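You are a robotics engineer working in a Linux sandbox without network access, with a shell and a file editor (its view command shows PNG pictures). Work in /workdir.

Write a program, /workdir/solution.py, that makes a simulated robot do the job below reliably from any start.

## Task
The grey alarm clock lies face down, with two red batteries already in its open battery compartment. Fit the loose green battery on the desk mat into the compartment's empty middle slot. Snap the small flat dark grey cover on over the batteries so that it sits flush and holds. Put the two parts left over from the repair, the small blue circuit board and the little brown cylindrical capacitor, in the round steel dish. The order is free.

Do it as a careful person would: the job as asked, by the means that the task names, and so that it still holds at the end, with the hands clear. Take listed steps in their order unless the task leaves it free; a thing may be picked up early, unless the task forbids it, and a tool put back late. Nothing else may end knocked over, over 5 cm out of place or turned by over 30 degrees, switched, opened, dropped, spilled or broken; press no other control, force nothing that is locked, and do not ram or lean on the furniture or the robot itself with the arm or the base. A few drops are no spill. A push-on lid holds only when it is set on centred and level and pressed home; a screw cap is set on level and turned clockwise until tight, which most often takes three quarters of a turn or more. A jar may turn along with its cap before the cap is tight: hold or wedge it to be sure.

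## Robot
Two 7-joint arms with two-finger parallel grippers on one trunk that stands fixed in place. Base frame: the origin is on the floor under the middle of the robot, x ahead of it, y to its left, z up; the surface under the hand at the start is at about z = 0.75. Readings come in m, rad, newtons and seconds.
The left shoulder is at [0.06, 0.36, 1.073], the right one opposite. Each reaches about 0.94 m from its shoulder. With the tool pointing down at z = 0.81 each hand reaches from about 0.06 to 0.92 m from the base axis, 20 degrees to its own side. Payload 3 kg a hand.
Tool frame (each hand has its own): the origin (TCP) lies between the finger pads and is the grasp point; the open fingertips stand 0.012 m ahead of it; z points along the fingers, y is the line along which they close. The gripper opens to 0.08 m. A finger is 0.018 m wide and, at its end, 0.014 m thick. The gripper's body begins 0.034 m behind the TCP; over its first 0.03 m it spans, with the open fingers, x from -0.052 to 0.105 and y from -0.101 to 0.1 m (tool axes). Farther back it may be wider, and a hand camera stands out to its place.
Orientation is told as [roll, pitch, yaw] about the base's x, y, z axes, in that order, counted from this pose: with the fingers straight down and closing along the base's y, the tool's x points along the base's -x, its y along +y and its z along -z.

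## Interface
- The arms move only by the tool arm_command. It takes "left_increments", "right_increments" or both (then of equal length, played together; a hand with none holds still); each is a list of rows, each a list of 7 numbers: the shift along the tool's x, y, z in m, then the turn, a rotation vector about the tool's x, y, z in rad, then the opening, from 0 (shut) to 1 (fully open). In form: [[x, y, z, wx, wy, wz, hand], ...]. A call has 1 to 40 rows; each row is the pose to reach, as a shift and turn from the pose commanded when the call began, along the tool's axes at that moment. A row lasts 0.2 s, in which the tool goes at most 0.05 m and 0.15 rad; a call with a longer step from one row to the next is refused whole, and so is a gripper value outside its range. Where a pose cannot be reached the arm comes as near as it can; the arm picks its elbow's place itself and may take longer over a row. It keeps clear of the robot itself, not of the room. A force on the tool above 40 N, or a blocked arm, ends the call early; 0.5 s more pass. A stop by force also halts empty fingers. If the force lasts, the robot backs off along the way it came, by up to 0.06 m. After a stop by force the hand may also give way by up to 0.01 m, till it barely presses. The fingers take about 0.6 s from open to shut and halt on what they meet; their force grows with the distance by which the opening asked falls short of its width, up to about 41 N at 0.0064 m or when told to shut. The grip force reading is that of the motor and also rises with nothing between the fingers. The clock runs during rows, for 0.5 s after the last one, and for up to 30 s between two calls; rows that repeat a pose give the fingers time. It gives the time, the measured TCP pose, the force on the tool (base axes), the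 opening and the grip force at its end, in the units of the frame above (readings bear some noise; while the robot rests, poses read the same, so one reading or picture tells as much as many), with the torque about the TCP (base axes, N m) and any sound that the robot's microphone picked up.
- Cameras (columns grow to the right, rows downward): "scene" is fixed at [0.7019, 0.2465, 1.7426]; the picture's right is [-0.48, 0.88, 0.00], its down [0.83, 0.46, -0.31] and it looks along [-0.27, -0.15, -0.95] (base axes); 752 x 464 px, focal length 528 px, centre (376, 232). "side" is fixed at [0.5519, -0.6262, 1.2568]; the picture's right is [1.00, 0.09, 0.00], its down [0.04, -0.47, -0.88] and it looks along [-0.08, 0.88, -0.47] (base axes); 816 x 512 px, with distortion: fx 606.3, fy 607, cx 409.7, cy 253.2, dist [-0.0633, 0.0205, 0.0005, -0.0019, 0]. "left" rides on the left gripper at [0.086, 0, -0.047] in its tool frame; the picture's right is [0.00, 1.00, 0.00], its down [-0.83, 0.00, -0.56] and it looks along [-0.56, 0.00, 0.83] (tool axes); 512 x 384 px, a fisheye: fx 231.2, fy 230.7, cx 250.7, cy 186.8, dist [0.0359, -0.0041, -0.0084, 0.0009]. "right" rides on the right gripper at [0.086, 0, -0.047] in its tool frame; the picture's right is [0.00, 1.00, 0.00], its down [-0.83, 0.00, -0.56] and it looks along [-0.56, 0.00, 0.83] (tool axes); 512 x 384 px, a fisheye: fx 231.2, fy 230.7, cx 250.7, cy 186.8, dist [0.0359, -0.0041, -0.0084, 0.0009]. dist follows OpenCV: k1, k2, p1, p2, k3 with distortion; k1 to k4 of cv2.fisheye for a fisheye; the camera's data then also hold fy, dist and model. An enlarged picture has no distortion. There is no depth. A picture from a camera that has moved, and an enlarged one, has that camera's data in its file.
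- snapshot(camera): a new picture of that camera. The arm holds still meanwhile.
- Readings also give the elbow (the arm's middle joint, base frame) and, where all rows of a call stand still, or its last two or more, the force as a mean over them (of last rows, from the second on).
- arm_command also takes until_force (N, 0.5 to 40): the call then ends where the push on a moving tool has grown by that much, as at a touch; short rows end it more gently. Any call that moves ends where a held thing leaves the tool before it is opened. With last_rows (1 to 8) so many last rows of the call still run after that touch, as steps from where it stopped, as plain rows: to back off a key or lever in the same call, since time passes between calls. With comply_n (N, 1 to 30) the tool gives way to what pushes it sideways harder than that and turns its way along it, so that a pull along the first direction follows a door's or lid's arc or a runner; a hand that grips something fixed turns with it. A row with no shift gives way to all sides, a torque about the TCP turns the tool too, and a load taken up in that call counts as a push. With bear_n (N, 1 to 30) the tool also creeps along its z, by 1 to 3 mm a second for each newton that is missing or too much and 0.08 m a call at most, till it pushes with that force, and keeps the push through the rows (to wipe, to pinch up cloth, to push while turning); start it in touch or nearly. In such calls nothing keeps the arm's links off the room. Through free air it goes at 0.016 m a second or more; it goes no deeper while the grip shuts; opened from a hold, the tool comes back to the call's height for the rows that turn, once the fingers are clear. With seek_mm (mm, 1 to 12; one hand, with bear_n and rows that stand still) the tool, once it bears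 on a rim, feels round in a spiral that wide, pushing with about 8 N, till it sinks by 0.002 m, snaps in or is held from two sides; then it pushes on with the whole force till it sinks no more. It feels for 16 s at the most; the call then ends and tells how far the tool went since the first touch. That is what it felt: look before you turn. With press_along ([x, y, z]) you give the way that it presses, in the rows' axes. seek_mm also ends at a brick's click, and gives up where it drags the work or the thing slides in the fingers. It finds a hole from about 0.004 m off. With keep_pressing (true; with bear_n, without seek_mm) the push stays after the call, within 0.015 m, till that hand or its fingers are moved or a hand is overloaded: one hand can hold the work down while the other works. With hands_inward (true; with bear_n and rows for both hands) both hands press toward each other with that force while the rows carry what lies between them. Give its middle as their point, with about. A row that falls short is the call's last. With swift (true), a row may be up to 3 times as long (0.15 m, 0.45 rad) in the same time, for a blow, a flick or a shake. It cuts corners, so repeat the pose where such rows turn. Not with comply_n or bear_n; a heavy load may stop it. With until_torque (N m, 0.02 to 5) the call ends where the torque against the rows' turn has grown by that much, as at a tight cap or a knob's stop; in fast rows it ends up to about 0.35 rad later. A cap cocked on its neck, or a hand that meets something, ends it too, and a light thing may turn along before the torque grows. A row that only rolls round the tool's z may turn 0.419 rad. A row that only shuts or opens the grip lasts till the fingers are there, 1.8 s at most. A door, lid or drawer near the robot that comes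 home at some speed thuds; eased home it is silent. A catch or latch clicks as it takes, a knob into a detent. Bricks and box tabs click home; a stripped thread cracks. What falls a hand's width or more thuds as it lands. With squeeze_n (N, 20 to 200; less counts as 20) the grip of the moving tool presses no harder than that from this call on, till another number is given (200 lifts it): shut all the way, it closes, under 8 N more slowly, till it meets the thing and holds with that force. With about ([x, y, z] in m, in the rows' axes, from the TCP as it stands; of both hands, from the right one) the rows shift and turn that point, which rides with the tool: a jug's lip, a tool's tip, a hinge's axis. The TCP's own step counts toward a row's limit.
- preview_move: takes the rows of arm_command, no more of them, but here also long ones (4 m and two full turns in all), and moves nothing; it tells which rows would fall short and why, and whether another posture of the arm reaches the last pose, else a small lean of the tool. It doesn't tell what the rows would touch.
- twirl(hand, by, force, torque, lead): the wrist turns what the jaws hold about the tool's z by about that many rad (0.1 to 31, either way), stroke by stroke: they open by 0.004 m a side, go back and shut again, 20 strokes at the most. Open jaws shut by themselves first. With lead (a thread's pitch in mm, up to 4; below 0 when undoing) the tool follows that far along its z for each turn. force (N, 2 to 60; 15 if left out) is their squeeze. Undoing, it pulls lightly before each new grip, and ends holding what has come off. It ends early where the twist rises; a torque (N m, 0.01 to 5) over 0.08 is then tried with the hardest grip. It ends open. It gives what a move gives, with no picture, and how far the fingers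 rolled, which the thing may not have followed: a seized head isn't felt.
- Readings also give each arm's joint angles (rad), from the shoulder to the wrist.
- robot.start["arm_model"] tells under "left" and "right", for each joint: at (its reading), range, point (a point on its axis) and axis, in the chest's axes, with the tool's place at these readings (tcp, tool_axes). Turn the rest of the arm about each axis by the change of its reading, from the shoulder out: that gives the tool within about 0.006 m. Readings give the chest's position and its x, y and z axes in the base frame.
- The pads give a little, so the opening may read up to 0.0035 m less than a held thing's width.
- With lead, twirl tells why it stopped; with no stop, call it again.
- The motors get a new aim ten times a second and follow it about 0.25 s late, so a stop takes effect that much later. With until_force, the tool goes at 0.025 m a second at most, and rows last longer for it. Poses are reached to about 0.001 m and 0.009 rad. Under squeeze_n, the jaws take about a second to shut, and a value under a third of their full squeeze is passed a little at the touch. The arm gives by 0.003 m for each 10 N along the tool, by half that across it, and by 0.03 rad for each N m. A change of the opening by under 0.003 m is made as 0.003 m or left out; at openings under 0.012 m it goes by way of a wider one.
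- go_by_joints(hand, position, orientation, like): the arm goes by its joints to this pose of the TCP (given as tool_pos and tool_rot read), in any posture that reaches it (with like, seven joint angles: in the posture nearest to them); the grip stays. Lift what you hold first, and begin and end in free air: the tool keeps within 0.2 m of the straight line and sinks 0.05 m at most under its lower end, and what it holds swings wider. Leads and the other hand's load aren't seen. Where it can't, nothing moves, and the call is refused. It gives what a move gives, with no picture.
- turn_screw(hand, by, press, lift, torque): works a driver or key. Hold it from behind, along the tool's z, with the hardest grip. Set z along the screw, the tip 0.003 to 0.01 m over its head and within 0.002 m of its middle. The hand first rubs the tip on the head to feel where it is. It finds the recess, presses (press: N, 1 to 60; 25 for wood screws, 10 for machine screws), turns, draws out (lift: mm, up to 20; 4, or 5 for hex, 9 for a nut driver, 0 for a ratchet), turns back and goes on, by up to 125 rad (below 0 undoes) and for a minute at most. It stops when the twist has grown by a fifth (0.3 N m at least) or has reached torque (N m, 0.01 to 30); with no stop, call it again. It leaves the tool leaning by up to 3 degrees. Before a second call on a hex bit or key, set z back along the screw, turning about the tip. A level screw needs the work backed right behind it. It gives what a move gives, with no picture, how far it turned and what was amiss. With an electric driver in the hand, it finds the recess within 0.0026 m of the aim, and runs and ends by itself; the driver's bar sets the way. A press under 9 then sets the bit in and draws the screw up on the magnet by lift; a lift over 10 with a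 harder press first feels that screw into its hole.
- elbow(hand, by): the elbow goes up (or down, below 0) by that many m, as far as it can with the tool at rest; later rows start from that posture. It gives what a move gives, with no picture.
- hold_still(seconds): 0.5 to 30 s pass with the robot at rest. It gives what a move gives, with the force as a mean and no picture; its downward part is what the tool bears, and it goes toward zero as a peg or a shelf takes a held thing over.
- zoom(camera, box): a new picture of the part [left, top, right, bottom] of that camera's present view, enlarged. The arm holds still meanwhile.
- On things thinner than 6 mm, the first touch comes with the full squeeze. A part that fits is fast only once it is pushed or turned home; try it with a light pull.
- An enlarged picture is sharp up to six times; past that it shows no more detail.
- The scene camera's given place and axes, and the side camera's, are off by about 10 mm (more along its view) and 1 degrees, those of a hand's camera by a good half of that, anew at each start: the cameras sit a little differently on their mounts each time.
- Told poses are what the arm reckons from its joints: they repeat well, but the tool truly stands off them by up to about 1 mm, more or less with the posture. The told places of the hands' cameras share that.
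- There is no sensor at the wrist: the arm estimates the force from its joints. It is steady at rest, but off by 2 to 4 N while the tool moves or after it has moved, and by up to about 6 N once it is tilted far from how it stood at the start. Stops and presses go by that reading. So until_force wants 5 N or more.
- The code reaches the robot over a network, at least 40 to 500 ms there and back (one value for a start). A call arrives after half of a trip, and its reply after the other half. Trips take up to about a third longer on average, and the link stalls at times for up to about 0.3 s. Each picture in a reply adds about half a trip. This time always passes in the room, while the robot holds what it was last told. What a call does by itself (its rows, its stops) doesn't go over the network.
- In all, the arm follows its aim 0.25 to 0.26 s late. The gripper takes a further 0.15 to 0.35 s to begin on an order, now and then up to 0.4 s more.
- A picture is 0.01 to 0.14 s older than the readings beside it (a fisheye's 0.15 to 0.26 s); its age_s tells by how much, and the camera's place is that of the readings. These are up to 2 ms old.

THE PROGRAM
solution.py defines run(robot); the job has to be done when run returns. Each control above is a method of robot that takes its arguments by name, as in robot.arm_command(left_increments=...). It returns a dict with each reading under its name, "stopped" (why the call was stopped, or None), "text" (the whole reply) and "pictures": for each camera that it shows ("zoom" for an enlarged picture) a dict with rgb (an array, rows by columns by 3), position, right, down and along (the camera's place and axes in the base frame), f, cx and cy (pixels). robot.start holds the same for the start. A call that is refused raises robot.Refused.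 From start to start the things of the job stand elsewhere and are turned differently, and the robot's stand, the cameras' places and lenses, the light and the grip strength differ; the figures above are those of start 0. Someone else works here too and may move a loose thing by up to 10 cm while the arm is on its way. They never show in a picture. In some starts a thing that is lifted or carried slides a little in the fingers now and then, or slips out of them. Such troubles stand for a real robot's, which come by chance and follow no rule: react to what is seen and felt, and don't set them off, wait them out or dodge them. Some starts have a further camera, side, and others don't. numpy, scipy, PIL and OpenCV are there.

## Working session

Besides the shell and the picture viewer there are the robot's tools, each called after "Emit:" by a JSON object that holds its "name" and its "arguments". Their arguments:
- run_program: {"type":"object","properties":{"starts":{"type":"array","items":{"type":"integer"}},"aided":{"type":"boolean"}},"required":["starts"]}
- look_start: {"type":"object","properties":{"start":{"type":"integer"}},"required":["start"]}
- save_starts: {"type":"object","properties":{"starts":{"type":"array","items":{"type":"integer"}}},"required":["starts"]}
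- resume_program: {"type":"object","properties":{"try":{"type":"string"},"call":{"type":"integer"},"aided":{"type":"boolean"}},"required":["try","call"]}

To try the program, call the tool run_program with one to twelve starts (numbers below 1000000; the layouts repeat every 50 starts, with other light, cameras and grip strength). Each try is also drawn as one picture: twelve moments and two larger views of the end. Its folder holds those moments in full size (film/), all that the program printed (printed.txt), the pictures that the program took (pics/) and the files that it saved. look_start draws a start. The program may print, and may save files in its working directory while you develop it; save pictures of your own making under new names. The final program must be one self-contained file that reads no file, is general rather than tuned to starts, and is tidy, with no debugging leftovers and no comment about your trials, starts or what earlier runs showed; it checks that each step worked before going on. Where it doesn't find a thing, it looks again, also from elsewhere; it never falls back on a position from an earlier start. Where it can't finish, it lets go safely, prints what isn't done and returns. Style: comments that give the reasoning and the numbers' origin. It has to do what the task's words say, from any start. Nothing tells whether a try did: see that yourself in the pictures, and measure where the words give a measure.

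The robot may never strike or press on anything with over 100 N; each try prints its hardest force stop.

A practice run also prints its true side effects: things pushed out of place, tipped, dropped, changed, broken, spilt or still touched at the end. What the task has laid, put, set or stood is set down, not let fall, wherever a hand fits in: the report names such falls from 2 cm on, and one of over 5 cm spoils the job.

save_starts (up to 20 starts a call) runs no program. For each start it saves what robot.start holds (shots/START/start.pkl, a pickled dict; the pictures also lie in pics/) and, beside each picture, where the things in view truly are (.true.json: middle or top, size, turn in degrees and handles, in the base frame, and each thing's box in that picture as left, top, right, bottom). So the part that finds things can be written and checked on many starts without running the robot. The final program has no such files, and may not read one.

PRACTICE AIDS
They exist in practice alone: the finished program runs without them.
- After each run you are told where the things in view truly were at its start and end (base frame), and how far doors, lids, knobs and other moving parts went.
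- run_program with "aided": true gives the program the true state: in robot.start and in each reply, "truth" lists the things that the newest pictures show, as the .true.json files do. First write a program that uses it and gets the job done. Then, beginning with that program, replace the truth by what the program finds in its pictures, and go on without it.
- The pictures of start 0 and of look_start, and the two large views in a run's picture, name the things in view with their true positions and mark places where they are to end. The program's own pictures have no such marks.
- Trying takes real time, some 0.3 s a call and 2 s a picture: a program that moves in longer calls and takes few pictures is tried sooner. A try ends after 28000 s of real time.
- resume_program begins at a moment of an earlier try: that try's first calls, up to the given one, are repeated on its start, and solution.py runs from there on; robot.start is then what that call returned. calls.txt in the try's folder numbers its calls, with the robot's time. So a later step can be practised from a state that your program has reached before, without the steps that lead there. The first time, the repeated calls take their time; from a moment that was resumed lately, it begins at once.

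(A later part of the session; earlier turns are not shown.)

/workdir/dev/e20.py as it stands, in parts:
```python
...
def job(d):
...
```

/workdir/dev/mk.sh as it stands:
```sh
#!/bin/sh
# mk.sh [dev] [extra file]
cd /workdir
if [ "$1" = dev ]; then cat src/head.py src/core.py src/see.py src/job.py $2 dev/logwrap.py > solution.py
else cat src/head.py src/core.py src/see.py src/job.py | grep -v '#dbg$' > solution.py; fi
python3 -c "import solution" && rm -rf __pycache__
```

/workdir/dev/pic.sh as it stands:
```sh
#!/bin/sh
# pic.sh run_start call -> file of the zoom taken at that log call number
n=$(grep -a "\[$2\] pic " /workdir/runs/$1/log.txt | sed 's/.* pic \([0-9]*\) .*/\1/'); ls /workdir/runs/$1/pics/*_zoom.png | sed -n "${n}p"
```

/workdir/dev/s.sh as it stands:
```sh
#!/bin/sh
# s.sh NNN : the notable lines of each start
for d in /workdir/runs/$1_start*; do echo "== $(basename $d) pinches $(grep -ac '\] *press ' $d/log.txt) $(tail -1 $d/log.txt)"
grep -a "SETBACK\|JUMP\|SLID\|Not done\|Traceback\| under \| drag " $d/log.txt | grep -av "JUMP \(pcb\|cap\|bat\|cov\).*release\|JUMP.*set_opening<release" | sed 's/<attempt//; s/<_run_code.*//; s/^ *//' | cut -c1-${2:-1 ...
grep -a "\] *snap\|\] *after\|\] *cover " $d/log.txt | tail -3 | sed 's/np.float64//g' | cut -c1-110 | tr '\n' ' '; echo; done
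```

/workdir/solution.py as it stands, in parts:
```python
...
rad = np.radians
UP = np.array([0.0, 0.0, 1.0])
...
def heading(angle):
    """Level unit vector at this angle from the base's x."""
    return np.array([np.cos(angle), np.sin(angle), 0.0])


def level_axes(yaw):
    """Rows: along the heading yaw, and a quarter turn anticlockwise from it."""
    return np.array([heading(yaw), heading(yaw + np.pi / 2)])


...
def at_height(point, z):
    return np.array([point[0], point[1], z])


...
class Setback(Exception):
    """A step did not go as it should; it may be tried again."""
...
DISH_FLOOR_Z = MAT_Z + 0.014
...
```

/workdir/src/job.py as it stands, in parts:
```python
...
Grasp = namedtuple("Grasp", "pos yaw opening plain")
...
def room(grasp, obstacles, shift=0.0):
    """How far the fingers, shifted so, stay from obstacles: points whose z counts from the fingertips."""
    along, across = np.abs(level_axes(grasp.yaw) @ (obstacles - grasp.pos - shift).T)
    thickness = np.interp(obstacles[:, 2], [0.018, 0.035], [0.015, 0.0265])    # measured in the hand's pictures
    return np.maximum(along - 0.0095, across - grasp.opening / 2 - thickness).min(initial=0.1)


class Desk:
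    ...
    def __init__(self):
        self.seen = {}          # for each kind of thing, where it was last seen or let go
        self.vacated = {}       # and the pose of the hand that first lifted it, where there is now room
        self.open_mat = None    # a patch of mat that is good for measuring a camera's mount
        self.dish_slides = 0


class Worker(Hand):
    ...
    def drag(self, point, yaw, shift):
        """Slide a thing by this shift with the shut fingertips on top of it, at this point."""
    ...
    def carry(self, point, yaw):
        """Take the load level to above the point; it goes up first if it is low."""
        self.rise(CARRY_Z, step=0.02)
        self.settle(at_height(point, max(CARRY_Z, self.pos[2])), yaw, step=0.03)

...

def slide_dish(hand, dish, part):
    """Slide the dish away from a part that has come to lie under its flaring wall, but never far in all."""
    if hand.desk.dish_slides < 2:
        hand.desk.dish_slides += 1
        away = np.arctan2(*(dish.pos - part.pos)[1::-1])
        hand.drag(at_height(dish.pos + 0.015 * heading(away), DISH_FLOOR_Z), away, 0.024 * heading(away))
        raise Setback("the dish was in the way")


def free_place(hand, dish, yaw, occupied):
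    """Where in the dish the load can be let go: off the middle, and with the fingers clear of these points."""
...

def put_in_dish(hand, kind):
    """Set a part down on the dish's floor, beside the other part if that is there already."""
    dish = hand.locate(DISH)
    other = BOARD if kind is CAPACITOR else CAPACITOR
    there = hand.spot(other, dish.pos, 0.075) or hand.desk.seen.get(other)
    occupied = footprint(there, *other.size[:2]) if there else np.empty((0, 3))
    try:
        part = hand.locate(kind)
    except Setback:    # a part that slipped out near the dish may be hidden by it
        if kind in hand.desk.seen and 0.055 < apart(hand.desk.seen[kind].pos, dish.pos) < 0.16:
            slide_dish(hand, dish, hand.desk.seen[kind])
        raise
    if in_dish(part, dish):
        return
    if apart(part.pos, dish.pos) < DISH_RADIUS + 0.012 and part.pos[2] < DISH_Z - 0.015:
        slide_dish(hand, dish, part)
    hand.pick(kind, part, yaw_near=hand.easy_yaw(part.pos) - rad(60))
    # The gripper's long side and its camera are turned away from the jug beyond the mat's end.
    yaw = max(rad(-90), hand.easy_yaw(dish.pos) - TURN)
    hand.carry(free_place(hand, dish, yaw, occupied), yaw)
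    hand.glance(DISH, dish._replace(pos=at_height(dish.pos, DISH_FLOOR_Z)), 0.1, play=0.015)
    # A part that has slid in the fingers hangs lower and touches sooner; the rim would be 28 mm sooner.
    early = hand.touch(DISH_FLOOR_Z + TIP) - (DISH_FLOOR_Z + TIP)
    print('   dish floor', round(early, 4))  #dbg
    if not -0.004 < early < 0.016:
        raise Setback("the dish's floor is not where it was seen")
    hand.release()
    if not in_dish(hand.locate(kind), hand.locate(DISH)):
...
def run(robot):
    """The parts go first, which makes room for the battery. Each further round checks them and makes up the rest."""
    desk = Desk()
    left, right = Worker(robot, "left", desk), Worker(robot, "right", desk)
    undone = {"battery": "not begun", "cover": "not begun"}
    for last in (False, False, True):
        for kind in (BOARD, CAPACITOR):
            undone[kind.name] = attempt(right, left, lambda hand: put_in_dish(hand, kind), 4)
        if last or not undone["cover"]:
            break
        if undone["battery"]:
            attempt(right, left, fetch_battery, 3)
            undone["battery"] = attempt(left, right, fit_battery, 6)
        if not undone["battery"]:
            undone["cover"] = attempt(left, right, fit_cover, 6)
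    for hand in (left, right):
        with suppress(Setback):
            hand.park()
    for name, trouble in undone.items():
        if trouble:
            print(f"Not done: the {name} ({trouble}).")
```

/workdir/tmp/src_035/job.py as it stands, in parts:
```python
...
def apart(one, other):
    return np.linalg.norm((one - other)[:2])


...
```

Emit:
{"name": "run_program", "arguments": {"starts": [2013,2014,2015,2016,2017,2018,2019,2021], "aided": true}}

```text
start 2013: the program ran to its end; ended at 393 s after 236 calls; force stops 0; side effects: none; picture: runs/047_start2013/film.png
truly, at the start (base frame, m): small battery middle [0.455, -0.111, 0.758], turned -4.0 degrees; centre clock battery slot top [0.603, 0.275, 0.779], turned -95.0 degrees; alarm clock middle [0.605, 0.296, 0.772], turned -95.0 degrees; salvaged circuit board middle [0.512, -0.065, 0.757], turned -108.0 degrees; steel parts dish middle [0.636, -0.028, 0.774], turned -93.0 degrees; capacitor middle [0.436, 0.001, 0.759], turned -100.0 degrees; test lead plug middle [0.486, 0.34, 0.787], turned -5.0 degrees; range dial middle [0.481, 0.375, 0.783], turned to 135.0 degrees (shut 0.0, open 270.0); test lead plug middle [0.485, 0.326, 0.787], turned -5.0 degrees; space key middle [0.667, 0.375, 0.782], slid to -0.0 (shut 0.0, open 0.004); alt key middle [0.669, 0.447, 0.782], slid to -0.0 (shut 0.0, open 0.004); sys key middle [0.67, 0.47, 0.782], slid to -0.0 (shut 0.0, open 0.004); test probe middle [0.557, 0.371, 0.759], turned -88.0 degrees; ribbon cable middle [0.567, 0.296, 0.777], its own corners [[0.564, 0.304, 0.762], [0.564, 0.287, 0.762], [0.577, 0.287, 0.788], [0.578, 0.304, 0.788]], 53% lying open; c key middle [0.688, 0.415, 0.782], slid to -0.0 (shut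 0.0, open 0.004); v key middle [0.687, 0.396, 0.782], slid to -0.0 (shut 0.0, open 0.004)
truly, at the end (base frame, m): small battery middle [0.602, 0.278, 0.784], turned -94.0 degrees; centre clock battery slot top [0.603, 0.278, 0.779], turned -94.0 degrees; alarm clock middle [0.604, 0.298, 0.772], turned -94.0 degrees; salvaged circuit board middle [0.653, -0.022, 0.771], turned 105.0 degrees; steel parts dish middle [0.636, -0.028, 0.774], turned -93.0 degrees; capacitor middle [0.611, -0.042, 0.773], turned 105.0 degrees; range dial middle [0.481, 0.375, 0.783], turned to 135.0 degrees (shut 0.0, open 270.0); test lead plug middle [0.486, 0.34, 0.787], turned -5.0 degrees; multimeter middle [0.481, 0.379, 0.766], turned -5.0 degrees; test lead plug middle [0.485, 0.326, 0.787], turned -5.0 degrees; fine brush middle [0.536, 0.555, 0.756], turned -22.0 degrees; test probe middle [0.557, 0.371, 0.759], turned -88.0 degrees; sys key middle [0.67, 0.47, 0.782], slid to -0.0 (shut 0.0, open 0.004); ribbon cable middle [0.567, 0.298, 0.778], its own corners [[0.565, 0.307, 0.762], [0.565, 0.29, 0.762], [0.577, 0.289, 0.788], [0.578, 0.306, 0.788]], 50% lying open; ctrl key middle [0.671, 0.494, 0.782], slid to -0.0 (shut 0.0, open 0.004); alt key middle [0.669, 0.447, 0.782], slid to -0.0 (shut 0.0, open 0.004)
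truly, parts that move: range dial turns from 0 (shut) to 270 (open) degrees: 135 at the start, 135 to 135 on the way, 135 at the end; space key slides from 0 (shut) to 4 (open) mm: -0 at the start, -0 to -0 on the way, -0 at the end; alt key slides from 0 (shut) to 4 (open) mm: -0 at the start, -0 to -0 on the way, -0 at the end; sys key slides from 0 (shut) to 4 (open) mm: -0 at the start, -0 to -0 on the way, -0 at the end; c key slides from 0 (shut) to 4 (open) mm: -0 at the start, -0 to -0 on the way, -0 at the end; v key slides from 0 (shut) to 4 (open) mm: -0 at the start, -0 to -0 on the way, -0 at the end; ctrl key slides from 0 (shut) to 4 (open) mm: -0 at the start, -0 to -0 on the way, -0 at the end; monitor power button slides from 0 (shut) to 2 (open) mm: -0 at the start, -0 to -0 on the way, -0 at the end

start 2014: the program ran to its end; ended at 507 s after 288 calls; force stops 0; side effects: none; picture: runs/047_start2014/film.png
truly, at the start (base frame, m): small battery middle [0.538, -0.106, 0.758], turned -56.0 degrees; centre clock battery slot top [0.603, 0.225, 0.779], turned -95.0 degrees; alarm clock middle [0.605, 0.246, 0.772], turned -95.0 degrees; salvaged circuit board middle [0.551, -0.203, 0.757], turned -165.0 degrees; steel parts dish middle [0.68, -0.1, 0.774], turned -90.0 degrees; capacitor middle [0.437, -0.081, 0.759], turned 82.0 degrees; plastic jug middle [0.634, -0.363, 0.818], turned -10.0 degrees; test lead plug middle [0.486, 0.29, 0.787], turned -5.0 degrees; range dial middle [0.481, 0.325, 0.783], turned to 135.0 degrees (shut 0.0, open 270.0); test lead plug middle [0.485, 0.276, 0.787], turned -5.0 degrees; centre battery spring middle [0.605, 0.249, 0.784], slid to -0.0 (shut 0.0, open 0.003); multimeter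 middle [0.481, 0.329, 0.766], turned -5.0 degrees; ribbon cable middle [0.567, 0.246, 0.777], its own corners [[0.564, 0.254, 0.762], [0.564, 0.237, 0.762], [0.577, 0.237, 0.788], [0.578, 0.254, 0.788]], 53% lying open; test probe middle [0.557, 0.321, 0.759], turned -88.0 degrees; small battery middle [0.591, 0.227, 0.785], turned -92.0 degrees; space key middle [0.667, 0.325, 0.782], slid to -0.0 (shut 0.0, open 0.004)
truly, at the end (base frame, m): small battery middle [0.604, 0.223, 0.784], turned -95.0 degrees; centre clock battery slot top [0.604, 0.223, 0.779], turned -95.0 degrees; alarm clock middle [0.606, 0.243, 0.772], turned -95.0 degrees; salvaged circuit board middle [0.644, -0.054, 0.771], turned 103.0 degrees; steel parts dish middle [0.626, -0.057, 0.774], turned -90.0 degrees; capacitor middle [0.598, -0.053, 0.773], turned -77.0 degrees; fine brush middle [0.536, 0.505, 0.756], turned -22.0 degrees; range dial middle [0.481, 0.325, 0.783], turned to 135.0 degrees (shut 0.0, open 270.0); multimeter middle [0.481, 0.329, 0.766], turned -5.0 degrees; test lead plug middle [0.486, 0.29, 0.787], turned -5.0 degrees; test lead plug middle [0.485, 0.276, 0.787], turned -5.0 degrees; test probe middle [0.557, 0.321, 0.759], turned -88.0 degrees; phone middle [0.523, 0.649, 0.758], turned -70.0 degrees; ctrl key middle [0.671, 0.444, 0.782], slid to -0.0 (shut 0.0, open 0.004); phone charger middle [0.497, 0.739, 0.818], turned -90.0 degrees; sys key middle [0.67, 0.42, 0.782], slid to -0.0 (shut 0.0, open 0.004)
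truly, parts that move: range dial turns from 0 (shut) to 270 (open) degrees: 135 at the start, 135 to 135 on the way, 135 at the end; centre battery spring slides from 0 (shut) to 3 (open) mm: -0 at the start, -0 to 3 on the way, 1.1 at the end; space key slides from 0 (shut) to 4 (open) mm: -0 at the start, -0 to -0 on the way, -0 at the end; ctrl key slides from 0 (shut) to 4 (open) mm: -0 at the start, -0 to -0 on the way, -0 at the end; menu mouse button slides from 0 (shut) to 1 (open) mm: -0 at the start, -0 to -0 on the way, -0 at the end; keypad enter key slides from 0 (shut) to 4 (open) mm: -0 at the start, -0 to -0 on the way, -0 at the end; scroll wheel turns from 0 (shut) to 360 (open) degrees: -0 at the start, -0 to -0 on the way, -0 at the end; monitor power button slides from 0 (shut) to 2 (open) mm: -0 at the start, -0 to -0 on the way, -0 at the end

start 2015: the program ran to its end; ended at 507 s after 280 calls; force stops 0; side effects: none; picture: runs/047_start2015/film.png
truly, at the start (base frame, m): small battery middle [0.407, -0.199, 0.758], turned 59.0 degrees; centre clock battery slot top [0.553, 0.225, 0.779], turned -95.0 degrees; alarm clock middle [0.555, 0.246, 0.772], turned -95.0 degrees; salvaged circuit board middle [0.421, -0.116, 0.757], turned -133.0 degrees; steel parts dish middle [0.63, -0.1, 0.774], turned -90.0 degrees; capacitor middle [0.442, -0.036, 0.759], turned -76.0 degrees; monitor power button middle [0.87, -0.027, 0.963], slid to -0.0 (shut 0.0, open 0.002); plastic jug middle [0.584, -0.363, 0.818], turned -10.0 degrees; small battery middle [0.541, 0.227, 0.785], turned -92.0 degrees; centre battery spring middle [0.555, 0.249, 0.784], slid to -0.0 (shut 0.0, open 0.003); test lead plug middle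 [0.435, 0.276, 0.787], turned -5.0 degrees; test lead plug middle [0.436, 0.29, 0.787], turned -5.0 degrees; small battery middle [0.564, 0.224, 0.785], turned -92.0 degrees; ribbon cable middle [0.517, 0.246, 0.777], its own corners [[0.514, 0.254, 0.762], [0.514, 0.237, 0.762], [0.527, 0.237, 0.788], [0.528, 0.254, 0.788]], 53% lying open; range dial middle [0.431, 0.325, 0.783], turned to 135.0 degrees (shut 0.0, open 270.0); second alt key middle [0.615, 0.254, 0.782], slid to -0.0 (shut 0.0, open 0.004)
truly, at the end (base frame, m): small battery middle [0.552, 0.226, 0.784], turned -95.0 degrees; centre clock battery slot top [0.552, 0.226, 0.779], turned -95.0 degrees; alarm clock middle [0.554, 0.246, 0.772], turned -95.0 degrees; salvaged circuit board middle [0.647, -0.097, 0.771], turned 100.0 degrees; steel parts dish middle [0.63, -0.1, 0.774], turned -90.0 degrees; capacitor middle [0.605, -0.112, 0.773], turned 100.0 degrees; fine brush middle [0.486, 0.505, 0.756], turned -22.0 degrees; computer power button middle [0.655, -0.503, 1.121], slid to -0.0 (shut 0.0, open 0.002); range dial middle [0.431, 0.325, 0.783], turned to 135.0 degrees (shut 0.0, open 270.0); ctrl key middle [0.621, 0.444, 0.782], slid to -0.0 (shut 0.0, open 0.004); multimeter middle [0.431, 0.329, 0.766], turned -5.0 degrees; sys key middle [0.62, 0.42, 0.782], slid to -0.0 (shut 0.0, open 0.004); test lead plug middle [0.436, 0.29, 0.787], turned -5.0 degrees; alt key middle [0.619, 0.397, 0.782], slid to -0.0 (shut 0.0, open 0.004); shift key middle [0.64, 0.434, 0.782], slid to -0.0 (shut 0.0, open 0.004); test lead plug middle [0.435, 0.276, 0.787], turned -5.0 degrees
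truly, parts that move: monitor power button slides from 0 (shut) to 2 (open) mm: -0 at the start, -0 to -0 on the way, -0 at the end; centre battery spring slides from 0 (shut) to 3 (open) mm: -0 at the start, -0 to 3 on the way, 1.1 at the end; range dial turns from 0 (shut) to 270 (open) degrees: 135 at the start, 135 to 135 on the way, 135 at the end; second alt key slides from 0 (shut) to 4 (open) mm: -0 at the start, -0 to -0 on the way, -0 at the end; ctrl key slides from 0 (shut) to 4 (open) mm: -0 at the start, -0 to -0 on the way, -0 at the end; sys key slides from 0 (shut) to 4 (open) mm: -0 at the start, -0 to -0 on the way, -0 at the end; alt key slides from 0 (shut) to 4 (open) mm: -0 at the start, -0 to -0 on the way, -0 at the end; keypad enter key slides from 0 (shut) to 4 (open) mm: -0 at the start, -0 to -0 on the way, -0 at the end

start 2016: the program ran to its end; ended at 516 s after 350 calls; force stops 0; side effects: none; picture: runs/047_start2016/film.png
truly, at the start (base frame, m): small battery middle [0.483, -0.009, 0.758], turned -22.0 degrees; centre clock battery slot top [0.603, 0.225, 0.779], turned -95.0 degrees; alarm clock middle [0.605, 0.246, 0.772], turned -95.0 degrees; salvaged circuit board middle [0.474, -0.174, 0.757], turned 134.0 degrees; steel parts dish middle [0.672, -0.119, 0.774], turned 52.0 degrees; capacitor middle [0.532, -0.061, 0.759], turned -114.0 degrees; test lead plug middle [0.485, 0.276, 0.787], turned -5.0 degrees; test lead plug middle [0.486, 0.29, 0.787], turned -5.0 degrees; range dial middle [0.481, 0.325, 0.783], turned to 135.0 degrees (shut 0.0, open 270.0); multimeter middle [0.481, 0.329, 0.766], turned -5.0 degrees; ribbon cable middle [0.567, 0.246, 0.777], its own corners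 [[0.564, 0.254, 0.762], [0.564, 0.237, 0.762], [0.577, 0.237, 0.788], [0.578, 0.254, 0.788]], 53% lying open; small battery middle [0.591, 0.227, 0.785], turned -92.0 degrees; clock circuit board middle [0.549, 0.239, 0.757], turned -90.0 degrees; test probe middle [0.557, 0.321, 0.759], turned -88.0 degrees; small battery middle [0.614, 0.224, 0.785], turned -92.0 degrees; test probe middle [0.474, 0.151, 0.759], turned 79.0 degrees
truly, at the end (base frame, m): small battery middle [0.606, 0.226, 0.784], turned -95.0 degrees; centre clock battery slot top [0.605, 0.226, 0.779], turned -95.0 degrees; alarm clock middle [0.607, 0.246, 0.772], turned -95.0 degrees; salvaged circuit board middle [0.648, -0.079, 0.771], turned 88.0 degrees; steel parts dish middle [0.606, -0.076, 0.774], turned 51.0 degrees; capacitor middle [0.494, -0.023, 0.759], turned -114.0 degrees; fine brush middle [0.536, 0.505, 0.756], turned -22.0 degrees; range dial middle [0.481, 0.325, 0.783], turned to 135.0 degrees (shut 0.0, open 270.0); multimeter middle [0.481, 0.329, 0.766], turned -5.0 degrees; test lead plug middle [0.486, 0.29, 0.787], turned -5.0 degrees; test lead plug middle [0.485, 0.276, 0.787], turned -5.0 degrees; test probe middle [0.557, 0.321, 0.759], turned -88.0 degrees; phone middle [0.523, 0.649, 0.758], turned -70.0 degrees; computer power button middle [0.705, -0.503, 1.121], slid to -0.0 (shut 0.0, open 0.002); ctrl key middle [0.671, 0.444, 0.782], slid to -0.0 (shut 0.0, open 0.004); phone charger middle [0.497, 0.739, 0.818], turned -90.0 degrees
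truly, parts that move: range dial turns from 0 (shut) to 270 (open) degrees: 135 at the start, 135 to 135 on the way, 135 at the end; ctrl key slides from 0 (shut) to 4 (open) mm: -0 at the start, -0 to -0 on the way, -0 at the end; menu mouse button slides from 0 (shut) to 1 (open) mm: -0 at the start, -0 to -0 on the way, -0 at the end; keypad enter key slides from 0 (shut) to 4 (open) mm: -0 at the start, -0 to -0 on the way, -0 at the end; scroll wheel turns from 0 (shut) to 360 (open) degrees: -0 at the start, -0 to -0 on the way, -0 at the end; monitor power button slides from 0 (shut) to 2 (open) mm: -0 at the start, -0 to -0 on the way, -0 at the end; keypad plus key slides from 0 (shut) to 4 (open) mm: -0 at the start, -0 to -0 on the way, -0 at the end; keypad minus key slides from 0 (shut) to 4 (open) mm: -0 at the start, -0 to -0 on the way, -0 at the end

start 2017: the program ran to its end; ended at 466 s after 269 calls; force stops 0; side effects: none; picture: runs/047_start2017/film.png
truly, at the start (base frame, m): small battery middle [0.44, -0.141, 0.758], turned -106.0 degrees; centre clock battery slot top [0.553, 0.225, 0.779], turned -95.0 degrees; alarm clock middle [0.555, 0.246, 0.772], turned -95.0 degrees; salvaged circuit board middle [0.508, -0.169, 0.757], turned -120.0 degrees; steel parts dish middle [0.63, -0.1, 0.774], turned -90.0 degrees; capacitor middle [0.513, -0.02, 0.759], turned 64.0 degrees; monitor power button middle [0.87, -0.027, 0.963], slid to -0.0 (shut 0.0, open 0.002); space key middle [0.617, 0.325, 0.782], slid to -0.0 (shut 0.0, open 0.004); b key middle [0.636, 0.327, 0.782], slid to -0.0 (shut 0.0, open 0.004); v key middle [0.637, 0.346, 0.782], slid to -0.0 (shut 0.0, open 0.004); n key middle [0.636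, 0.308, 0.782], slid to -0.0 (shut 0.0, open 0.004); c key middle [0.637, 0.365, 0.782], slid to -0.0 (shut 0.0, open 0.004); m key middle [0.635, 0.289, 0.782], slid to -0.0 (shut 0.0, open 0.004); g key middle [0.656, 0.336, 0.782], slid to -0.0 (shut 0.0, open 0.004); h key middle [0.655, 0.317, 0.782], slid to -0.0 (shut 0.0, open 0.004); f key middle [0.656, 0.355, 0.782], slid to -0.0 (shut 0.0, open 0.004)
truly, at the end (base frame, m): small battery middle [0.552, 0.227, 0.784], turned -95.0 degrees; centre clock battery slot top [0.552, 0.227, 0.779], turned -95.0 degrees; alarm clock middle [0.554, 0.247, 0.772], turned -95.0 degrees; salvaged circuit board middle [0.648, -0.1, 0.771], turned 100.0 degrees; steel parts dish middle [0.63, -0.1, 0.774], turned -90.0 degrees; capacitor middle [0.602, -0.098, 0.773], turned -81.0 degrees; fine brush middle [0.486, 0.505, 0.756], turned -22.0 degrees; range dial middle [0.431, 0.325, 0.783], turned to 135.0 degrees (shut 0.0, open 270.0); ctrl key middle [0.621, 0.444, 0.782], slid to -0.0 (shut 0.0, open 0.004); multimeter middle [0.431, 0.329, 0.766], turned -5.0 degrees; test lead plug middle [0.436, 0.29, 0.787], turned -5.0 degrees; sys key middle [0.62, 0.421, 0.782], slid to -0.0 (shut 0.0, open 0.004); alt key middle [0.619, 0.397, 0.782], slid to -0.0 (shut 0.0, open 0.004); test lead plug middle [0.435, 0.277, 0.787], turned -5.0 degrees; test probe middle [0.507, 0.321, 0.759], turned -88.0 degrees; shift key middle [0.64, 0.434, 0.782], slid to -0.0 (shut 0.0, open 0.004)
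truly, parts that move: monitor power button slides from 0 (shut) to 2 (open) mm: -0 at the start, -0 to -0 on the way, -0 at the end; space key slides from 0 (shut) to 4 (open) mm: -0 at the start, -0 to -0 on the way, -0 at the end; b key slides from 0 (shut) to 4 (open) mm: -0 at the start, -0 to -0 on the way, -0 at the end; v key slides from 0 (shut) to 4 (open) mm: -0 at the start, -0 to -0 on the way, -0 at the end; n key slides from 0 (shut) to 4 (open) mm: -0 at the start, -0 to -0 on the way, -0 at the end; c key slides from 0 (shut) to 4 (open) mm: -0 at the start, -0 to -0 on the way, -0 at the end; m key slides from 0 (shut) to 4 (open) mm: -0 at the start, -0 to -0 on the way, -0 at the end; g key slides from 0 (shut) to 4 (open) mm: -0 at the start, -0 to -0 on the way, -0 at the end

start 2018: the program ran to its end; ended at 470 s after 314 calls; force stops 0; side effects: none; picture: runs/047_start2018/film.png
truly, at the start (base frame, m): small battery middle [0.577, -0.012, 0.758], turned 39.0 degrees; centre clock battery slot top [0.653, 0.225, 0.779], turned -95.0 degrees; alarm clock middle [0.655, 0.246, 0.772], turned -95.0 degrees; salvaged circuit board middle [0.608, -0.13, 0.757], turned 110.0 degrees; steel parts dish middle [0.73, -0.1, 0.774], turned -90.0 degrees; capacitor middle [0.647, 0.0, 0.759], turned -11.0 degrees; plastic jug middle [0.684, -0.363, 0.818], turned -10.0 degrees; menu mouse button middle [0.635, 0.044, 0.775], slid to -0.0 (shut 0.0, open 0.001); test lead plug middle [0.536, 0.29, 0.787], turned -5.0 degrees; range dial middle [0.531, 0.325, 0.783], turned to 135.0 degrees (shut 0.0, open 270.0); test lead plug middle [0.535, 0.277, 0.787], turned -5.0 degrees; keypad enter key middle [0.718,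 0.037, 0.782], slid to -0.0 (shut 0.0, open 0.004); scroll wheel middle [0.631, 0.06, 0.777], turned to -0.0 degrees (shut 0.0, open 360.0); keypad period key middle [0.709, 0.056, 0.782], slid to -0.0 (shut 0.0, open 0.004); computer mouse middle [0.597, 0.061, 0.773], turned -91.0 degrees; keypad plus key middle [0.756, 0.036, 0.782], slid to -0.0 (shut 0.0, open 0.004)
truly, at the end (base frame, m): small battery middle [0.652, 0.227, 0.784], turned -95.0 degrees; centre clock battery slot top [0.652, 0.227, 0.779], turned -95.0 degrees; alarm clock middle [0.654, 0.248, 0.772], turned -95.0 degrees; salvaged circuit board middle [0.747, -0.098, 0.771], turned 96.0 degrees; steel parts dish middle [0.73, -0.1, 0.774], turned -90.0 degrees; capacitor middle [0.702, -0.094, 0.773], turned -84.0 degrees; range dial middle [0.531, 0.325, 0.783], turned to 135.0 degrees (shut 0.0, open 270.0); fine brush middle [0.586, 0.505, 0.756], turned -22.0 degrees; multimeter middle [0.531, 0.329, 0.766], turned -5.0 degrees; test lead plug middle [0.536, 0.29, 0.787], turned -5.0 degrees; test lead plug middle [0.535, 0.277, 0.787], turned -5.0 degrees; phone middle [0.573, 0.65, 0.758], turned -70.0 degrees; phone charger middle [0.547, 0.74, 0.818], turned -90.0 degrees; test probe middle [0.607, 0.321, 0.759], turned -88.0 degrees; test lead middle [0.475, 0.399, 0.694]; travel adaptor middle [0.499, 0.736, 0.798], turned -90.0 degrees
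truly, parts that move: menu mouse button slides from 0 (shut) to 1 (open) mm: -0 at the start, -0 to -0 on the way, -0 at the end; range dial turns from 0 (shut) to 270 (open) degrees: 135 at the start, 135 to 135 on the way, 135 at the end; keypad enter key slides from 0 (shut) to 4 (open) mm: -0 at the start, -0 to -0 on the way, -0 at the end; scroll wheel turns from 0 (shut) to 360 (open) degrees: -0 at the start, -0 to -0 on the way, -0 at the end; keypad period key slides from 0 (shut) to 4 (open) mm: -0 at the start, -0 to -0 on the way, -0 at the end; keypad plus key slides from 0 (shut) to 4 (open) mm: -0 at the start, -0 to -0 on the way, -0 at the end; keypad minus key slides from 0 (shut) to 4 (open) mm: -0 at the start, -0 to -0 on the way, -0 at the end; keypad three key slides from 0 (shut) to 4 (open) mm: -0 at the start, -0 to -0 on the way, -0 at the end

start 2019: the program ran to its end; ended at 402 s after 236 calls; force stops 0; side effects: none; picture: runs/047_start2019/film.png
truly, at the start (base frame, m): small battery middle [0.531, -0.106, 0.758], turned 160.0 degrees; centre clock battery slot top [0.603, 0.225, 0.779], turned -95.0 degrees; alarm clock middle [0.605, 0.246, 0.772], turned -95.0 degrees; salvaged circuit board middle [0.552, -0.188, 0.757], turned 29.0 degrees; steel parts dish middle [0.68, -0.1, 0.774], turned -90.0 degrees; capacitor middle [0.544, -0.01, 0.759], turned 114.0 degrees; test lead plug middle [0.485, 0.276, 0.787], turned -5.0 degrees; test lead plug middle [0.486, 0.29, 0.787], turned -5.0 degrees; range dial middle [0.481, 0.325, 0.783], turned to 135.0 degrees (shut 0.0, open 270.0); multimeter middle [0.481, 0.329, 0.766], turned -5.0 degrees; ribbon cable middle [0.567, 0.246, 0.777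], its own corners [[0.564, 0.254, 0.762], [0.564, 0.237, 0.762], [0.577, 0.237, 0.788], [0.578, 0.254, 0.788]], 53% lying open; small battery middle [0.591, 0.227, 0.785], turned -92.0 degrees; clock circuit board middle [0.549, 0.239, 0.757], turned -90.0 degrees; test probe middle [0.474, 0.151, 0.759], turned 79.0 degrees; small battery middle [0.614, 0.224, 0.785], turned -92.0 degrees; flat brush middle [0.579, 0.156, 0.774], turned 171.0 degrees
truly, at the end (base frame, m): small battery middle [0.602, 0.226, 0.784], turned -95.0 degrees; centre clock battery slot top [0.602, 0.226, 0.779], turned -95.0 degrees; alarm clock middle [0.604, 0.247, 0.772], turned -95.0 degrees; salvaged circuit board middle [0.697, -0.1, 0.771], turned -82.0 degrees; steel parts dish middle [0.68, -0.1, 0.774], turned -90.0 degrees; capacitor middle [0.654, -0.113, 0.773], turned 98.0 degrees; range dial middle [0.481, 0.325, 0.783], turned to 135.0 degrees (shut 0.0, open 270.0); fine brush middle [0.536, 0.505, 0.756], turned -22.0 degrees; multimeter middle [0.481, 0.329, 0.766], turned -5.0 degrees; test lead plug middle [0.486, 0.29, 0.787], turned -5.0 degrees; test lead plug middle [0.485, 0.276, 0.787], turned -5.0 degrees; test probe middle [0.557, 0.321, 0.759], turned -88.0 degrees; phone middle [0.523, 0.649, 0.758], turned -70.0 degrees; computer power button middle [0.705, -0.503, 1.121], slid to -0.0 (shut 0.0, open 0.002); ctrl key middle [0.671, 0.444, 0.782], slid to -0.0 (shut 0.0, open 0.004); phone charger middle [0.497, 0.739, 0.818], turned -90.0 degrees
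truly, parts that move: range dial turns from 0 (shut) to 270 (open) degrees: 135 at the start, 135 to 135 on the way, 135 at the end; ctrl key slides from 0 (shut) to 4 (open) mm: -0 at the start, -0 to -0 on the way, -0 at the end; menu mouse button slides from 0 (shut) to 1 (open) mm: -0 at the start, -0 to -0 on the way, -0 at the end; keypad enter key slides from 0 (shut) to 4 (open) mm: -0 at the start, -0 to -0 on the way, -0 at the end; scroll wheel turns from 0 (shut) to 360 (open) degrees: -0 at the start, -0 to -0 on the way, -0 at the end; monitor power button slides from 0 (shut) to 2 (open) mm: -0 at the start, -0 to -0 on the way, -0 at the end; keypad plus key slides from 0 (shut) to 4 (open) mm: -0 at the start, -0 to -0 on the way, -0 at the end; keypad minus key slides from 0 (shut) to 4 (open) mm: -0 at the start, -0 to -0 on the way, -0 at the end

start 2021: the program ran to its end; ended at 484 s after 255 calls; force stops 0; side effects: none; picture: runs/047_start2021/film.png
truly, at the start (base frame, m): small battery middle [0.517, -0.026, 0.758], turned 13.0 degrees; centre clock battery slot top [0.653, 0.275, 0.779], turned -95.0 degrees; alarm clock middle [0.655, 0.296, 0.772], turned -95.0 degrees; salvaged circuit board middle [0.485, -0.155, 0.757], turned 107.0 degrees; steel parts dish middle [0.735, -0.06, 0.774], turned 151.0 degrees; capacitor middle [0.522, 0.019, 0.759], turned 179.0 degrees; test lead plug middle [0.535, 0.327, 0.787], turned -5.0 degrees; test lead plug middle [0.536, 0.34, 0.787], turned -5.0 degrees; range dial middle [0.531, 0.375, 0.783], turned to 135.0 degrees (shut 0.0, open 270.0); multimeter middle [0.531, 0.379, 0.766], turned -5.0 degrees; test probe middle [0.523, 0.201, 0.759], turned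 79.0 degrees; ribbon cable middle [0.617, 0.296, 0.777], its own corners [[0.614, 0.304, 0.762], [0.614, 0.287, 0.762], [0.627, 0.288, 0.788], [0.628, 0.305, 0.788]], 53% lying open; clock circuit board middle [0.599, 0.29, 0.757], turned -90.0 degrees; plastic jug middle [0.684, -0.313, 0.818], turned -10.0 degrees; small battery middle [0.641, 0.277, 0.785], turned -92.0 degrees; test probe middle [0.607, 0.371, 0.759], turned -88.0 degrees
truly, at the end (base frame, m): small battery middle [0.652, 0.276, 0.784], turned -95.0 degrees; centre clock battery slot top [0.652, 0.276, 0.779], turned -95.0 degrees; alarm clock middle [0.654, 0.297, 0.772], turned -95.0 degrees; salvaged circuit board middle [0.752, -0.057, 0.771], turned 99.0 degrees; steel parts dish middle [0.735, -0.06, 0.774], turned 151.0 degrees; capacitor middle [0.71, -0.073, 0.773], turned 99.0 degrees; range dial middle [0.531, 0.375, 0.783], turned to 135.0 degrees (shut 0.0, open 270.0); test lead plug middle [0.536, 0.34, 0.787], turned -5.0 degrees; multimeter middle [0.531, 0.379, 0.766], turned -5.0 degrees; test lead plug middle [0.535, 0.327, 0.787], turned -5.0 degrees; fine brush middle [0.586, 0.555, 0.756], turned -22.0 degrees; test probe middle [0.607, 0.371, 0.759], turned -88.0 degrees; test lead middle [0.475, 0.449, 0.694]; ribbon cable middle [0.616, 0.297, 0.778], its own corners [[0.615, 0.306, 0.762], [0.615, 0.289, 0.762], [0.626, 0.288, 0.788], [0.627, 0.305, 0.788]], 43% lying open; clock circuit board middle [0.6, 0.291, 0.757], turned -90.0 degrees; sys key middle [0.72, 0.471, 0.782], slid to -0.0 (shut 0.0, open 0.004)
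truly, parts that move: range dial turns from 0 (shut) to 270 (open) degrees: 135 at the start, 135 to 135 on the way, 135 at the end; keypad enter key slides from 0 (shut) to 4 (open) mm: -0 at the start, -0 to -0 on the way, -0 at the end; menu mouse button slides from 0 (shut) to 1 (open) mm: -0 at the start, -0 to -0 on the way, -0 at the end; monitor power button slides from 0 (shut) to 2 (open) mm: -0 at the start, -0 to -0 on the way, -0 at the end; keypad plus key slides from 0 (shut) to 4 (open) mm: -0 at the start, -0 to -0 on the way, -0 at the end; scroll wheel turns from 0 (shut) to 360 (open) degrees: -0 at the start, -0 to -0 on the way, -0 at the end; main mouse button slides from 0 (shut) to 1 (open) mm: -0 at the start, -0 to -0 on the way, -0 at the end; back thumb button slides from 0 (shut) to 1 (open) mm: -0 at the start, -0 to -0 on the way, -0 at the end
```

```bash
cd /workdir; dev/s.sh 047 140
```

```text
== 047_start2013 pinches 2 calls 236 pics 56 t 392.6 cpu 27
[122] t194.9 SLID bat [11.3  0.6  8.2 -0.1  5.  -0.3  9.4] [0.597, 0.225, 0.809] [0.802, 0.816] settle<carry<approach_slot<lay_battery<fit_b
[220]    snap snap 23 [-1.2  0.6 18.5] 0.7946 0.793 [222]    after 0.7932 [226]    cover [0.5 2.3] 0.1 0.7934 0.82 
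== 047_start2014 pinches 2 calls 288 pics 67 t 506.9 cpu 23
[6] t9.2 JUMP dish [0.633, -0.063, 0.774] -91.0 0 [0.753, 0.795] from [0.68, -0.1, 0.774] look<calibration_views<prepare
[43] t67.8 SLID pcb [ 0.   0.2 11.4 -0.1  0.  -0.3 31.2] [0.644, -0.054, 0.805] [0.802, 0.809] settle<carry<put_in_dish
[123] SETBACK Set the battery is no longer where it was
[272]    snap snap 32 [-1.2  1.6 24.2] 0.7953 0.7938 [274]    after 0.7943 [278]    cover [-0.9  0. ] -0.5 0.7934 0.83 
== 047_start2015 pinches 2 calls 280 pics 69 t 506.6 cpu 27
[31] t48.8 JUMP pcb [0.456, -0.172, 0.757] -132.0 0 [0.753, 0.761] from [0.425, -0.123, 0.757] settle<pick<put_in_dish
[32] SETBACK Set the circuit board is no longer where it was
[53] SETBACK Set the circuit board is no longer where it was
[73] t109.2 SLID pcb [-1.  -0.2  9.5 -0.5  1.   0.3 30.9] [0.648, -0.097, 0.808] [0.804, 0.812] settle<carry<put_in_dish
[264]    snap snap 23 [-1.4 -0.2 16.8] 0.7954 0.7937 [266]    after 0.794 [270]    cover [-0.1  0.8] -0.2 0.7934 0.81 
== 047_start2016 pinches 2 calls 350 pics 85 t 515.6 cpu 35
[6] t7.1 JUMP dish [0.621, -0.086, 0.774] 52.0 0 [0.753, 0.795] from [0.672, -0.119, 0.774] look<calibration_views<prepare
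[8] t7.9 JUMP dish [0.606, -0.076, 0.774] 51.0 0 [0.753, 0.795] from [0.621, -0.086, 0.774] rise<look<calibration_views<prepare
[63]    drag [ 0.6169 -0.0776  0.767 ] [ 0.024 -0.003  0.   ] 0.7748
[65] t91.8 JUMP pcb [0.644, -0.076, 0.771] 102.0 0 [0.767, 0.775] from [0.621, -0.074, 0.771] bear<drag<slide_dish<put_in_dish
[67] SETBACK Set the dish was in the way
[76]    drag [ 0.62   -0.0751  0.767 ] [ 0.024 -0.002  0.   ] 0.7715
[78] t113.2 JUMP pcb [0.664, -0.079, 0.781] 88.0 59 [0.765, 0.796] from [0.643, -0.076, 0.778] bear<drag<slide_dish<put_in_dish
[80] SETBACK Set the dish was in the way
[88] SETBACK Set the fingers find no room round the capacitor
[96] SETBACK Set the fingers find no room round the capacitor
[219] t313.9 JUMP cov [0.608, 0.25, 0.794] -94.0 0 [0.792, 0.796] from [0.611, 0.288, 0.806] settle<carry<lay_cover<fit_cover
[219] SETBACK Set stopped in row 3 (left hand): the held thing left the tool; the commanded pose is now the 
[285] SETBACK Set the fingers find no room round the capacitor
[298]    drag [ 0.5167 -0.0714  0.765 ] [-0.039  0.022  0.   ] 0.7654
[303] SETBACK Set the fingers find no room round the capacitor
[321]    drag [ 0.5148 -0.0715  0.765 ] [-0.032  0.032  0.   ] 0.7651
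[326] SETBACK Set the fingers find no room round the capacitor
[344]    drag [ 0.5191 -0.0539  0.765 ] [-0.032  0.032  0.   ] 0.7652
[346] t507.4 JUMP cap [0.5, -0.028, 0.759] -114.0 91 [0.753, 0.765] from [0.526, -0.055, 0.759] bear<drag<make_room<pick<put_in_dish
[349] SETBACK Set the fingers find no room round the capacitor
[350] Not done: the capacitor (the fingers find no room round the capacitor).
[264]    snap snap 20 [-1.4 -1.2 13.3] 0.7955 0.794 [266]    after 0.7942 [270]    cover [0.4 0.3] -0.4 0.7934 0.82 
== 047_start2017 pinches 2 calls 269 pics 69 t 465.7 cpu 24
[30] t45.1 JUMP pcb [0.552, -0.192, 0.757] -116.0 0 [0.753, 0.761] from [0.508, -0.169, 0.757] settle<pick<put_in_dish
[31] t46.1 JUMP pcb [0.593, -0.213, 0.757] -114.0 0 [0.753, 0.761] from [0.552, -0.192, 0.757] settle<pick<put_in_dish
[32] SETBACK Set the circuit board is no longer where it was
[51] SETBACK Set the circuit board is no longer where it was
[253]    snap snap 23 [-0.7 -1.9 15.6] 0.7957 0.7943 [255]    after 0.7944 [259]    cover [1.  1.4] -0.3 0.7951 0.82 
== 047_start2018 pinches 2 calls 314 pics 72 t 469.6 cpu 37
[33] t47.4 JUMP pcb [0.563, -0.106, 0.757] 109.0 0 [0.753, 0.761] from [0.608, -0.13, 0.757] settle<pick<put_in_dish
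[34] t48.1 JUMP pcb [0.526, -0.085, 0.757] 109.0 0 [0.753, 0.761] from [0.563, -0.106, 0.757] settle<pick<put_in_dish
[35] SETBACK Set the circuit board is no longer where it was
[107] t144.4 SLID cap [ 8.  -0.3  9.6 -0.   1.  -0.1 11.3] [0.703, -0.094, 0.773] [0.767, 0.78] touch<put_in_dish
[167] t235.2 SLID bat [11.1 -0.6  7.6 -0.2  0.   0.2  9.2] [0.649, 0.175, 0.81] [0.804, 0.815] settle<carry<approach_slot<lay_battery<fit_ba
[246] t353.3 JUMP cov [0.653, 0.376, 0.755] -91.0 0 [0.753, 0.757] from [0.651, 0.42, 0.806] settle<carry<approach_slot<lay_cover<fit_cover
[246] SETBACK Set stopped in row 3 (left hand): the held thing left the tool; the commanded pose is now the 
[295]    snap snap 26 [ 0.2  3.1 16.2] 0.7959 0.7944 [297]    after 0.7947 [301]    cover [0.3 0.6] -0.3 0.7944 0.79 
== 047_start2019 pinches 2 calls 236 pics 56 t 401.6 cpu 23
[38] t55.8 SLID pcb [-0.8  0.4 12.9 -0.2  1.   0.4 30.9] [0.696, -0.099, 0.803] [0.799, 0.808] settle<carry<put_in_dish
[130] t212.7 SLID bat [11.2  0.8  9.2  0.3  6.  -0.1  9.2] [0.598, 0.175, 0.807] [0.799, 0.814] settle<carry<approach_slot<lay_battery<fit_b
[220]    snap snap 26 [ 1.6  1.8 19.1] 0.7951 0.7937 [222]    after 0.7939 [226]    cover [-1.   2.1] 0.6 0.7934 0.83 
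== 047_start2021 pinches 2 calls 255 pics 56 t 483.9 cpu 22
[236]    snap snap 23 [-1.2 -1.  17. ] 0.7953 0.7938 [238]    after 0.7941 [242]    cover [-0.7  1.4] -0.0 0.7934 0.81 
```

```bash
cd /workdir; python3 - <<'EOF'
def sub(f,a,b):
    s=open(f).read(); assert s.count(a)==1,(f,a,s.count(a)); open(f,'w').write(s.replace(a,b))
s=open('src/job.py').read()
a=s.index('def slide_dish'); b=s.index('def put_in_dish')
s=s[:a]+'''def free_place(dish, yaw, length, width, occupied):
    """A place on the dish's floor, off the middle, where fingers with a load of this size stay clear of these points."""
    extremes = np.array([0.0475 - length / 2, 0.0325 - width / 2])    # load and fingers stay 10 mm off the wall
    places = [at_height(dish.pos, DISH_FLOOR_Z) + extremes * heading(rad(angle))[:2] @ level_axes(yaw)
              for angle in (90, 270, 0, 180, 45, 135, 225, 315)]
    points = occupied - DISH_FLOOR_Z * UP
    return max(places, key=lambda place: min(room(Grasp(place, yaw, width + 0.006, False), points), 0.003))


def slide_dish(hand, dish, part, occupied):
    """Slide the dish away from a part that has come to lie under its flaring wall, but by under 5 cm in all."""
    hand.desk.dish_origin = hand.desk.dish_origin or dish
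    far = min(0.024, 0.044 - apart(dish.pos, hand.desk.dish_origin.pos))
    if far > 0.008:
        away = np.arctan2(*(dish.pos - part.pos)[1::-1])
        yaw = away - np.pi / 2
        hand.drag(free_place(dish, yaw, 0.03, 0.01, occupied), yaw, far * heading(away))
        raise Setback("the dish was in the way")


'''+s[b:]
open('src/job.py','w').write(s)
sub('src/job.py','slide_dish(hand, dish, hand.desk.seen[kind])','slide_dish(hand, dish, hand.desk.seen[kind], occupied)')
sub('src/job.py','        slide_dish(hand, dish, part)\n','        slide_dish(hand, dish, part, occupied)\n')
sub('src/job.py','hand.carry(free_place(hand, dish, yaw, occupied), yaw)','hand.carry(free_place(dish, yaw, kind.size[0], hand.width, occupied), yaw)')
sub('src/job.py','''        self.seen = {}          # for each kind of thing, where it was last seen or let go
        self.vacated = {}       # and the pose of the hand that first lifted it, where there is now room
        self.open_mat = None    # a patch of mat that is good for measuring a camera's mount
        self.dish_slides = 0
''','''        self.seen = {}             # for each kind of thing, where it was last seen or let go
        self.vacated = {}          # and the pose of the hand that first lifted it, where there is now room
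        self.open_mat = None       # a patch of mat that is good for measuring a camera's mount
        self.dish_origin = None    # where the dish stood before it had to be slid aside
''')
sub('src/job.py','''        if last or not undone["cover"]:
            break
''','''        if last or not any(undone.values()):
            break
''')
sub('src/job.py','''        if not undone["battery"]:
            undone["cover"]''','''        if undone["cover"] and not undone["battery"]:
            undone["cover"]''')
EOF
dev/mk.sh; awk 'length>120' solution.py; dev/mk.sh dev; grep -a "grasp\|JUMP\|now \|glance" runs/047_start2016/log.txt | sed -n '3,16p' | cut -c1-150; dev/pic.sh 047_start2016 $(grep -a "pic .*obstacles" runs/047_start2016/log.txt | sed -n 3p | sed 's/.*\[\([0-9]*\)\] pic.*/\1/')
```

```text
    """A place on the dish's floor, off the middle, where fingers with a load of this size stay clear of these points."""
[33]    grasp circuit board [ 0.4739 -0.1744  0.755 ] turn 0 open 0.038 True room 0.1 floor 0.753
      [37] pic 15 picture<glance<pick<put_in_dish<attempt [ 0.414 -0.113  0.864]
[37]    glance circuit board (array([0.9, 0.1, 5.3]), np.float64(-0.1), 0.9)
      [45] pic 16 picture<glance<put_in_dish<attempt [0.603 0.01  0.865]
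[45]    glance dish (array([ 3.,  3., 28.]), np.float64(0.0), 0.3)
    [65] t91.8 JUMP pcb [0.644, -0.076, 0.771] 102.0 0 [0.767, 0.775] from [0.621, -0.074, 0.771] bear<drag<slide_dish<put_in_dish<attempt
    [75] t107.8 now pcb [0.643, -0.076, 0.778] 105.0 39 [0.764, 0.791] from [0.644, -0.076, 0.771] touch<feel<drag<slide_dish<put_in_dish
    [78] t113.2 JUMP pcb [0.664, -0.079, 0.781] 88.0 59 [0.765, 0.796] from [0.643, -0.076, 0.778] bear<drag<slide_dish<put_in_dish<attempt
    [79] t114.6 now pcb [0.657, -0.079, 0.777] 87.0 34 [0.764, 0.789] from [0.664, -0.079, 0.781] rise<drag<slide_dish<put_in_dish
[131]    grasp battery [ 0.4935 -0.0133  0.7582] turn 0 open 0.0165 True room 0.0252 floor 0.753
      [136] pic 46 picture<glance<pick<take_battery<lay_battery<fit_battery<attempt [0.414 0.019 0.864]
[136]    glance battery (array([-1.7,  0.7,  6.2]), np.float64(0.1), 0.94)
      [143] pic 47 picture<glance<approach_slot<lay_battery<fit_battery<attempt [0.605 0.249 0.863]
[143]    glance battery compartment (array([1.3, 0.9, 0. ]), np.float64(0.4), 0.82)
/workdir/runs/047_start2016/pics/104_zoom.png
```

```bash
cd /workdir; python3 - <<'EOF'
def sub(f,a,b):
    s=open(f).read(); assert s.count(a)==1,(f,a,s.count(a)); open(f,'w').write(s.replace(a,b))
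sub('src/job.py','''"""A place on the dish's floor, off the middle, where fingers with a load of this size stay clear of these points."""''','''"""A place on the dish's floor, off the middle, where the fingers round a load of this size meet no other part."""''')
EOF
dev/mk.sh; awk 'length>120' solution.py; dev/mk.sh dev
```

```text
(no output)
```

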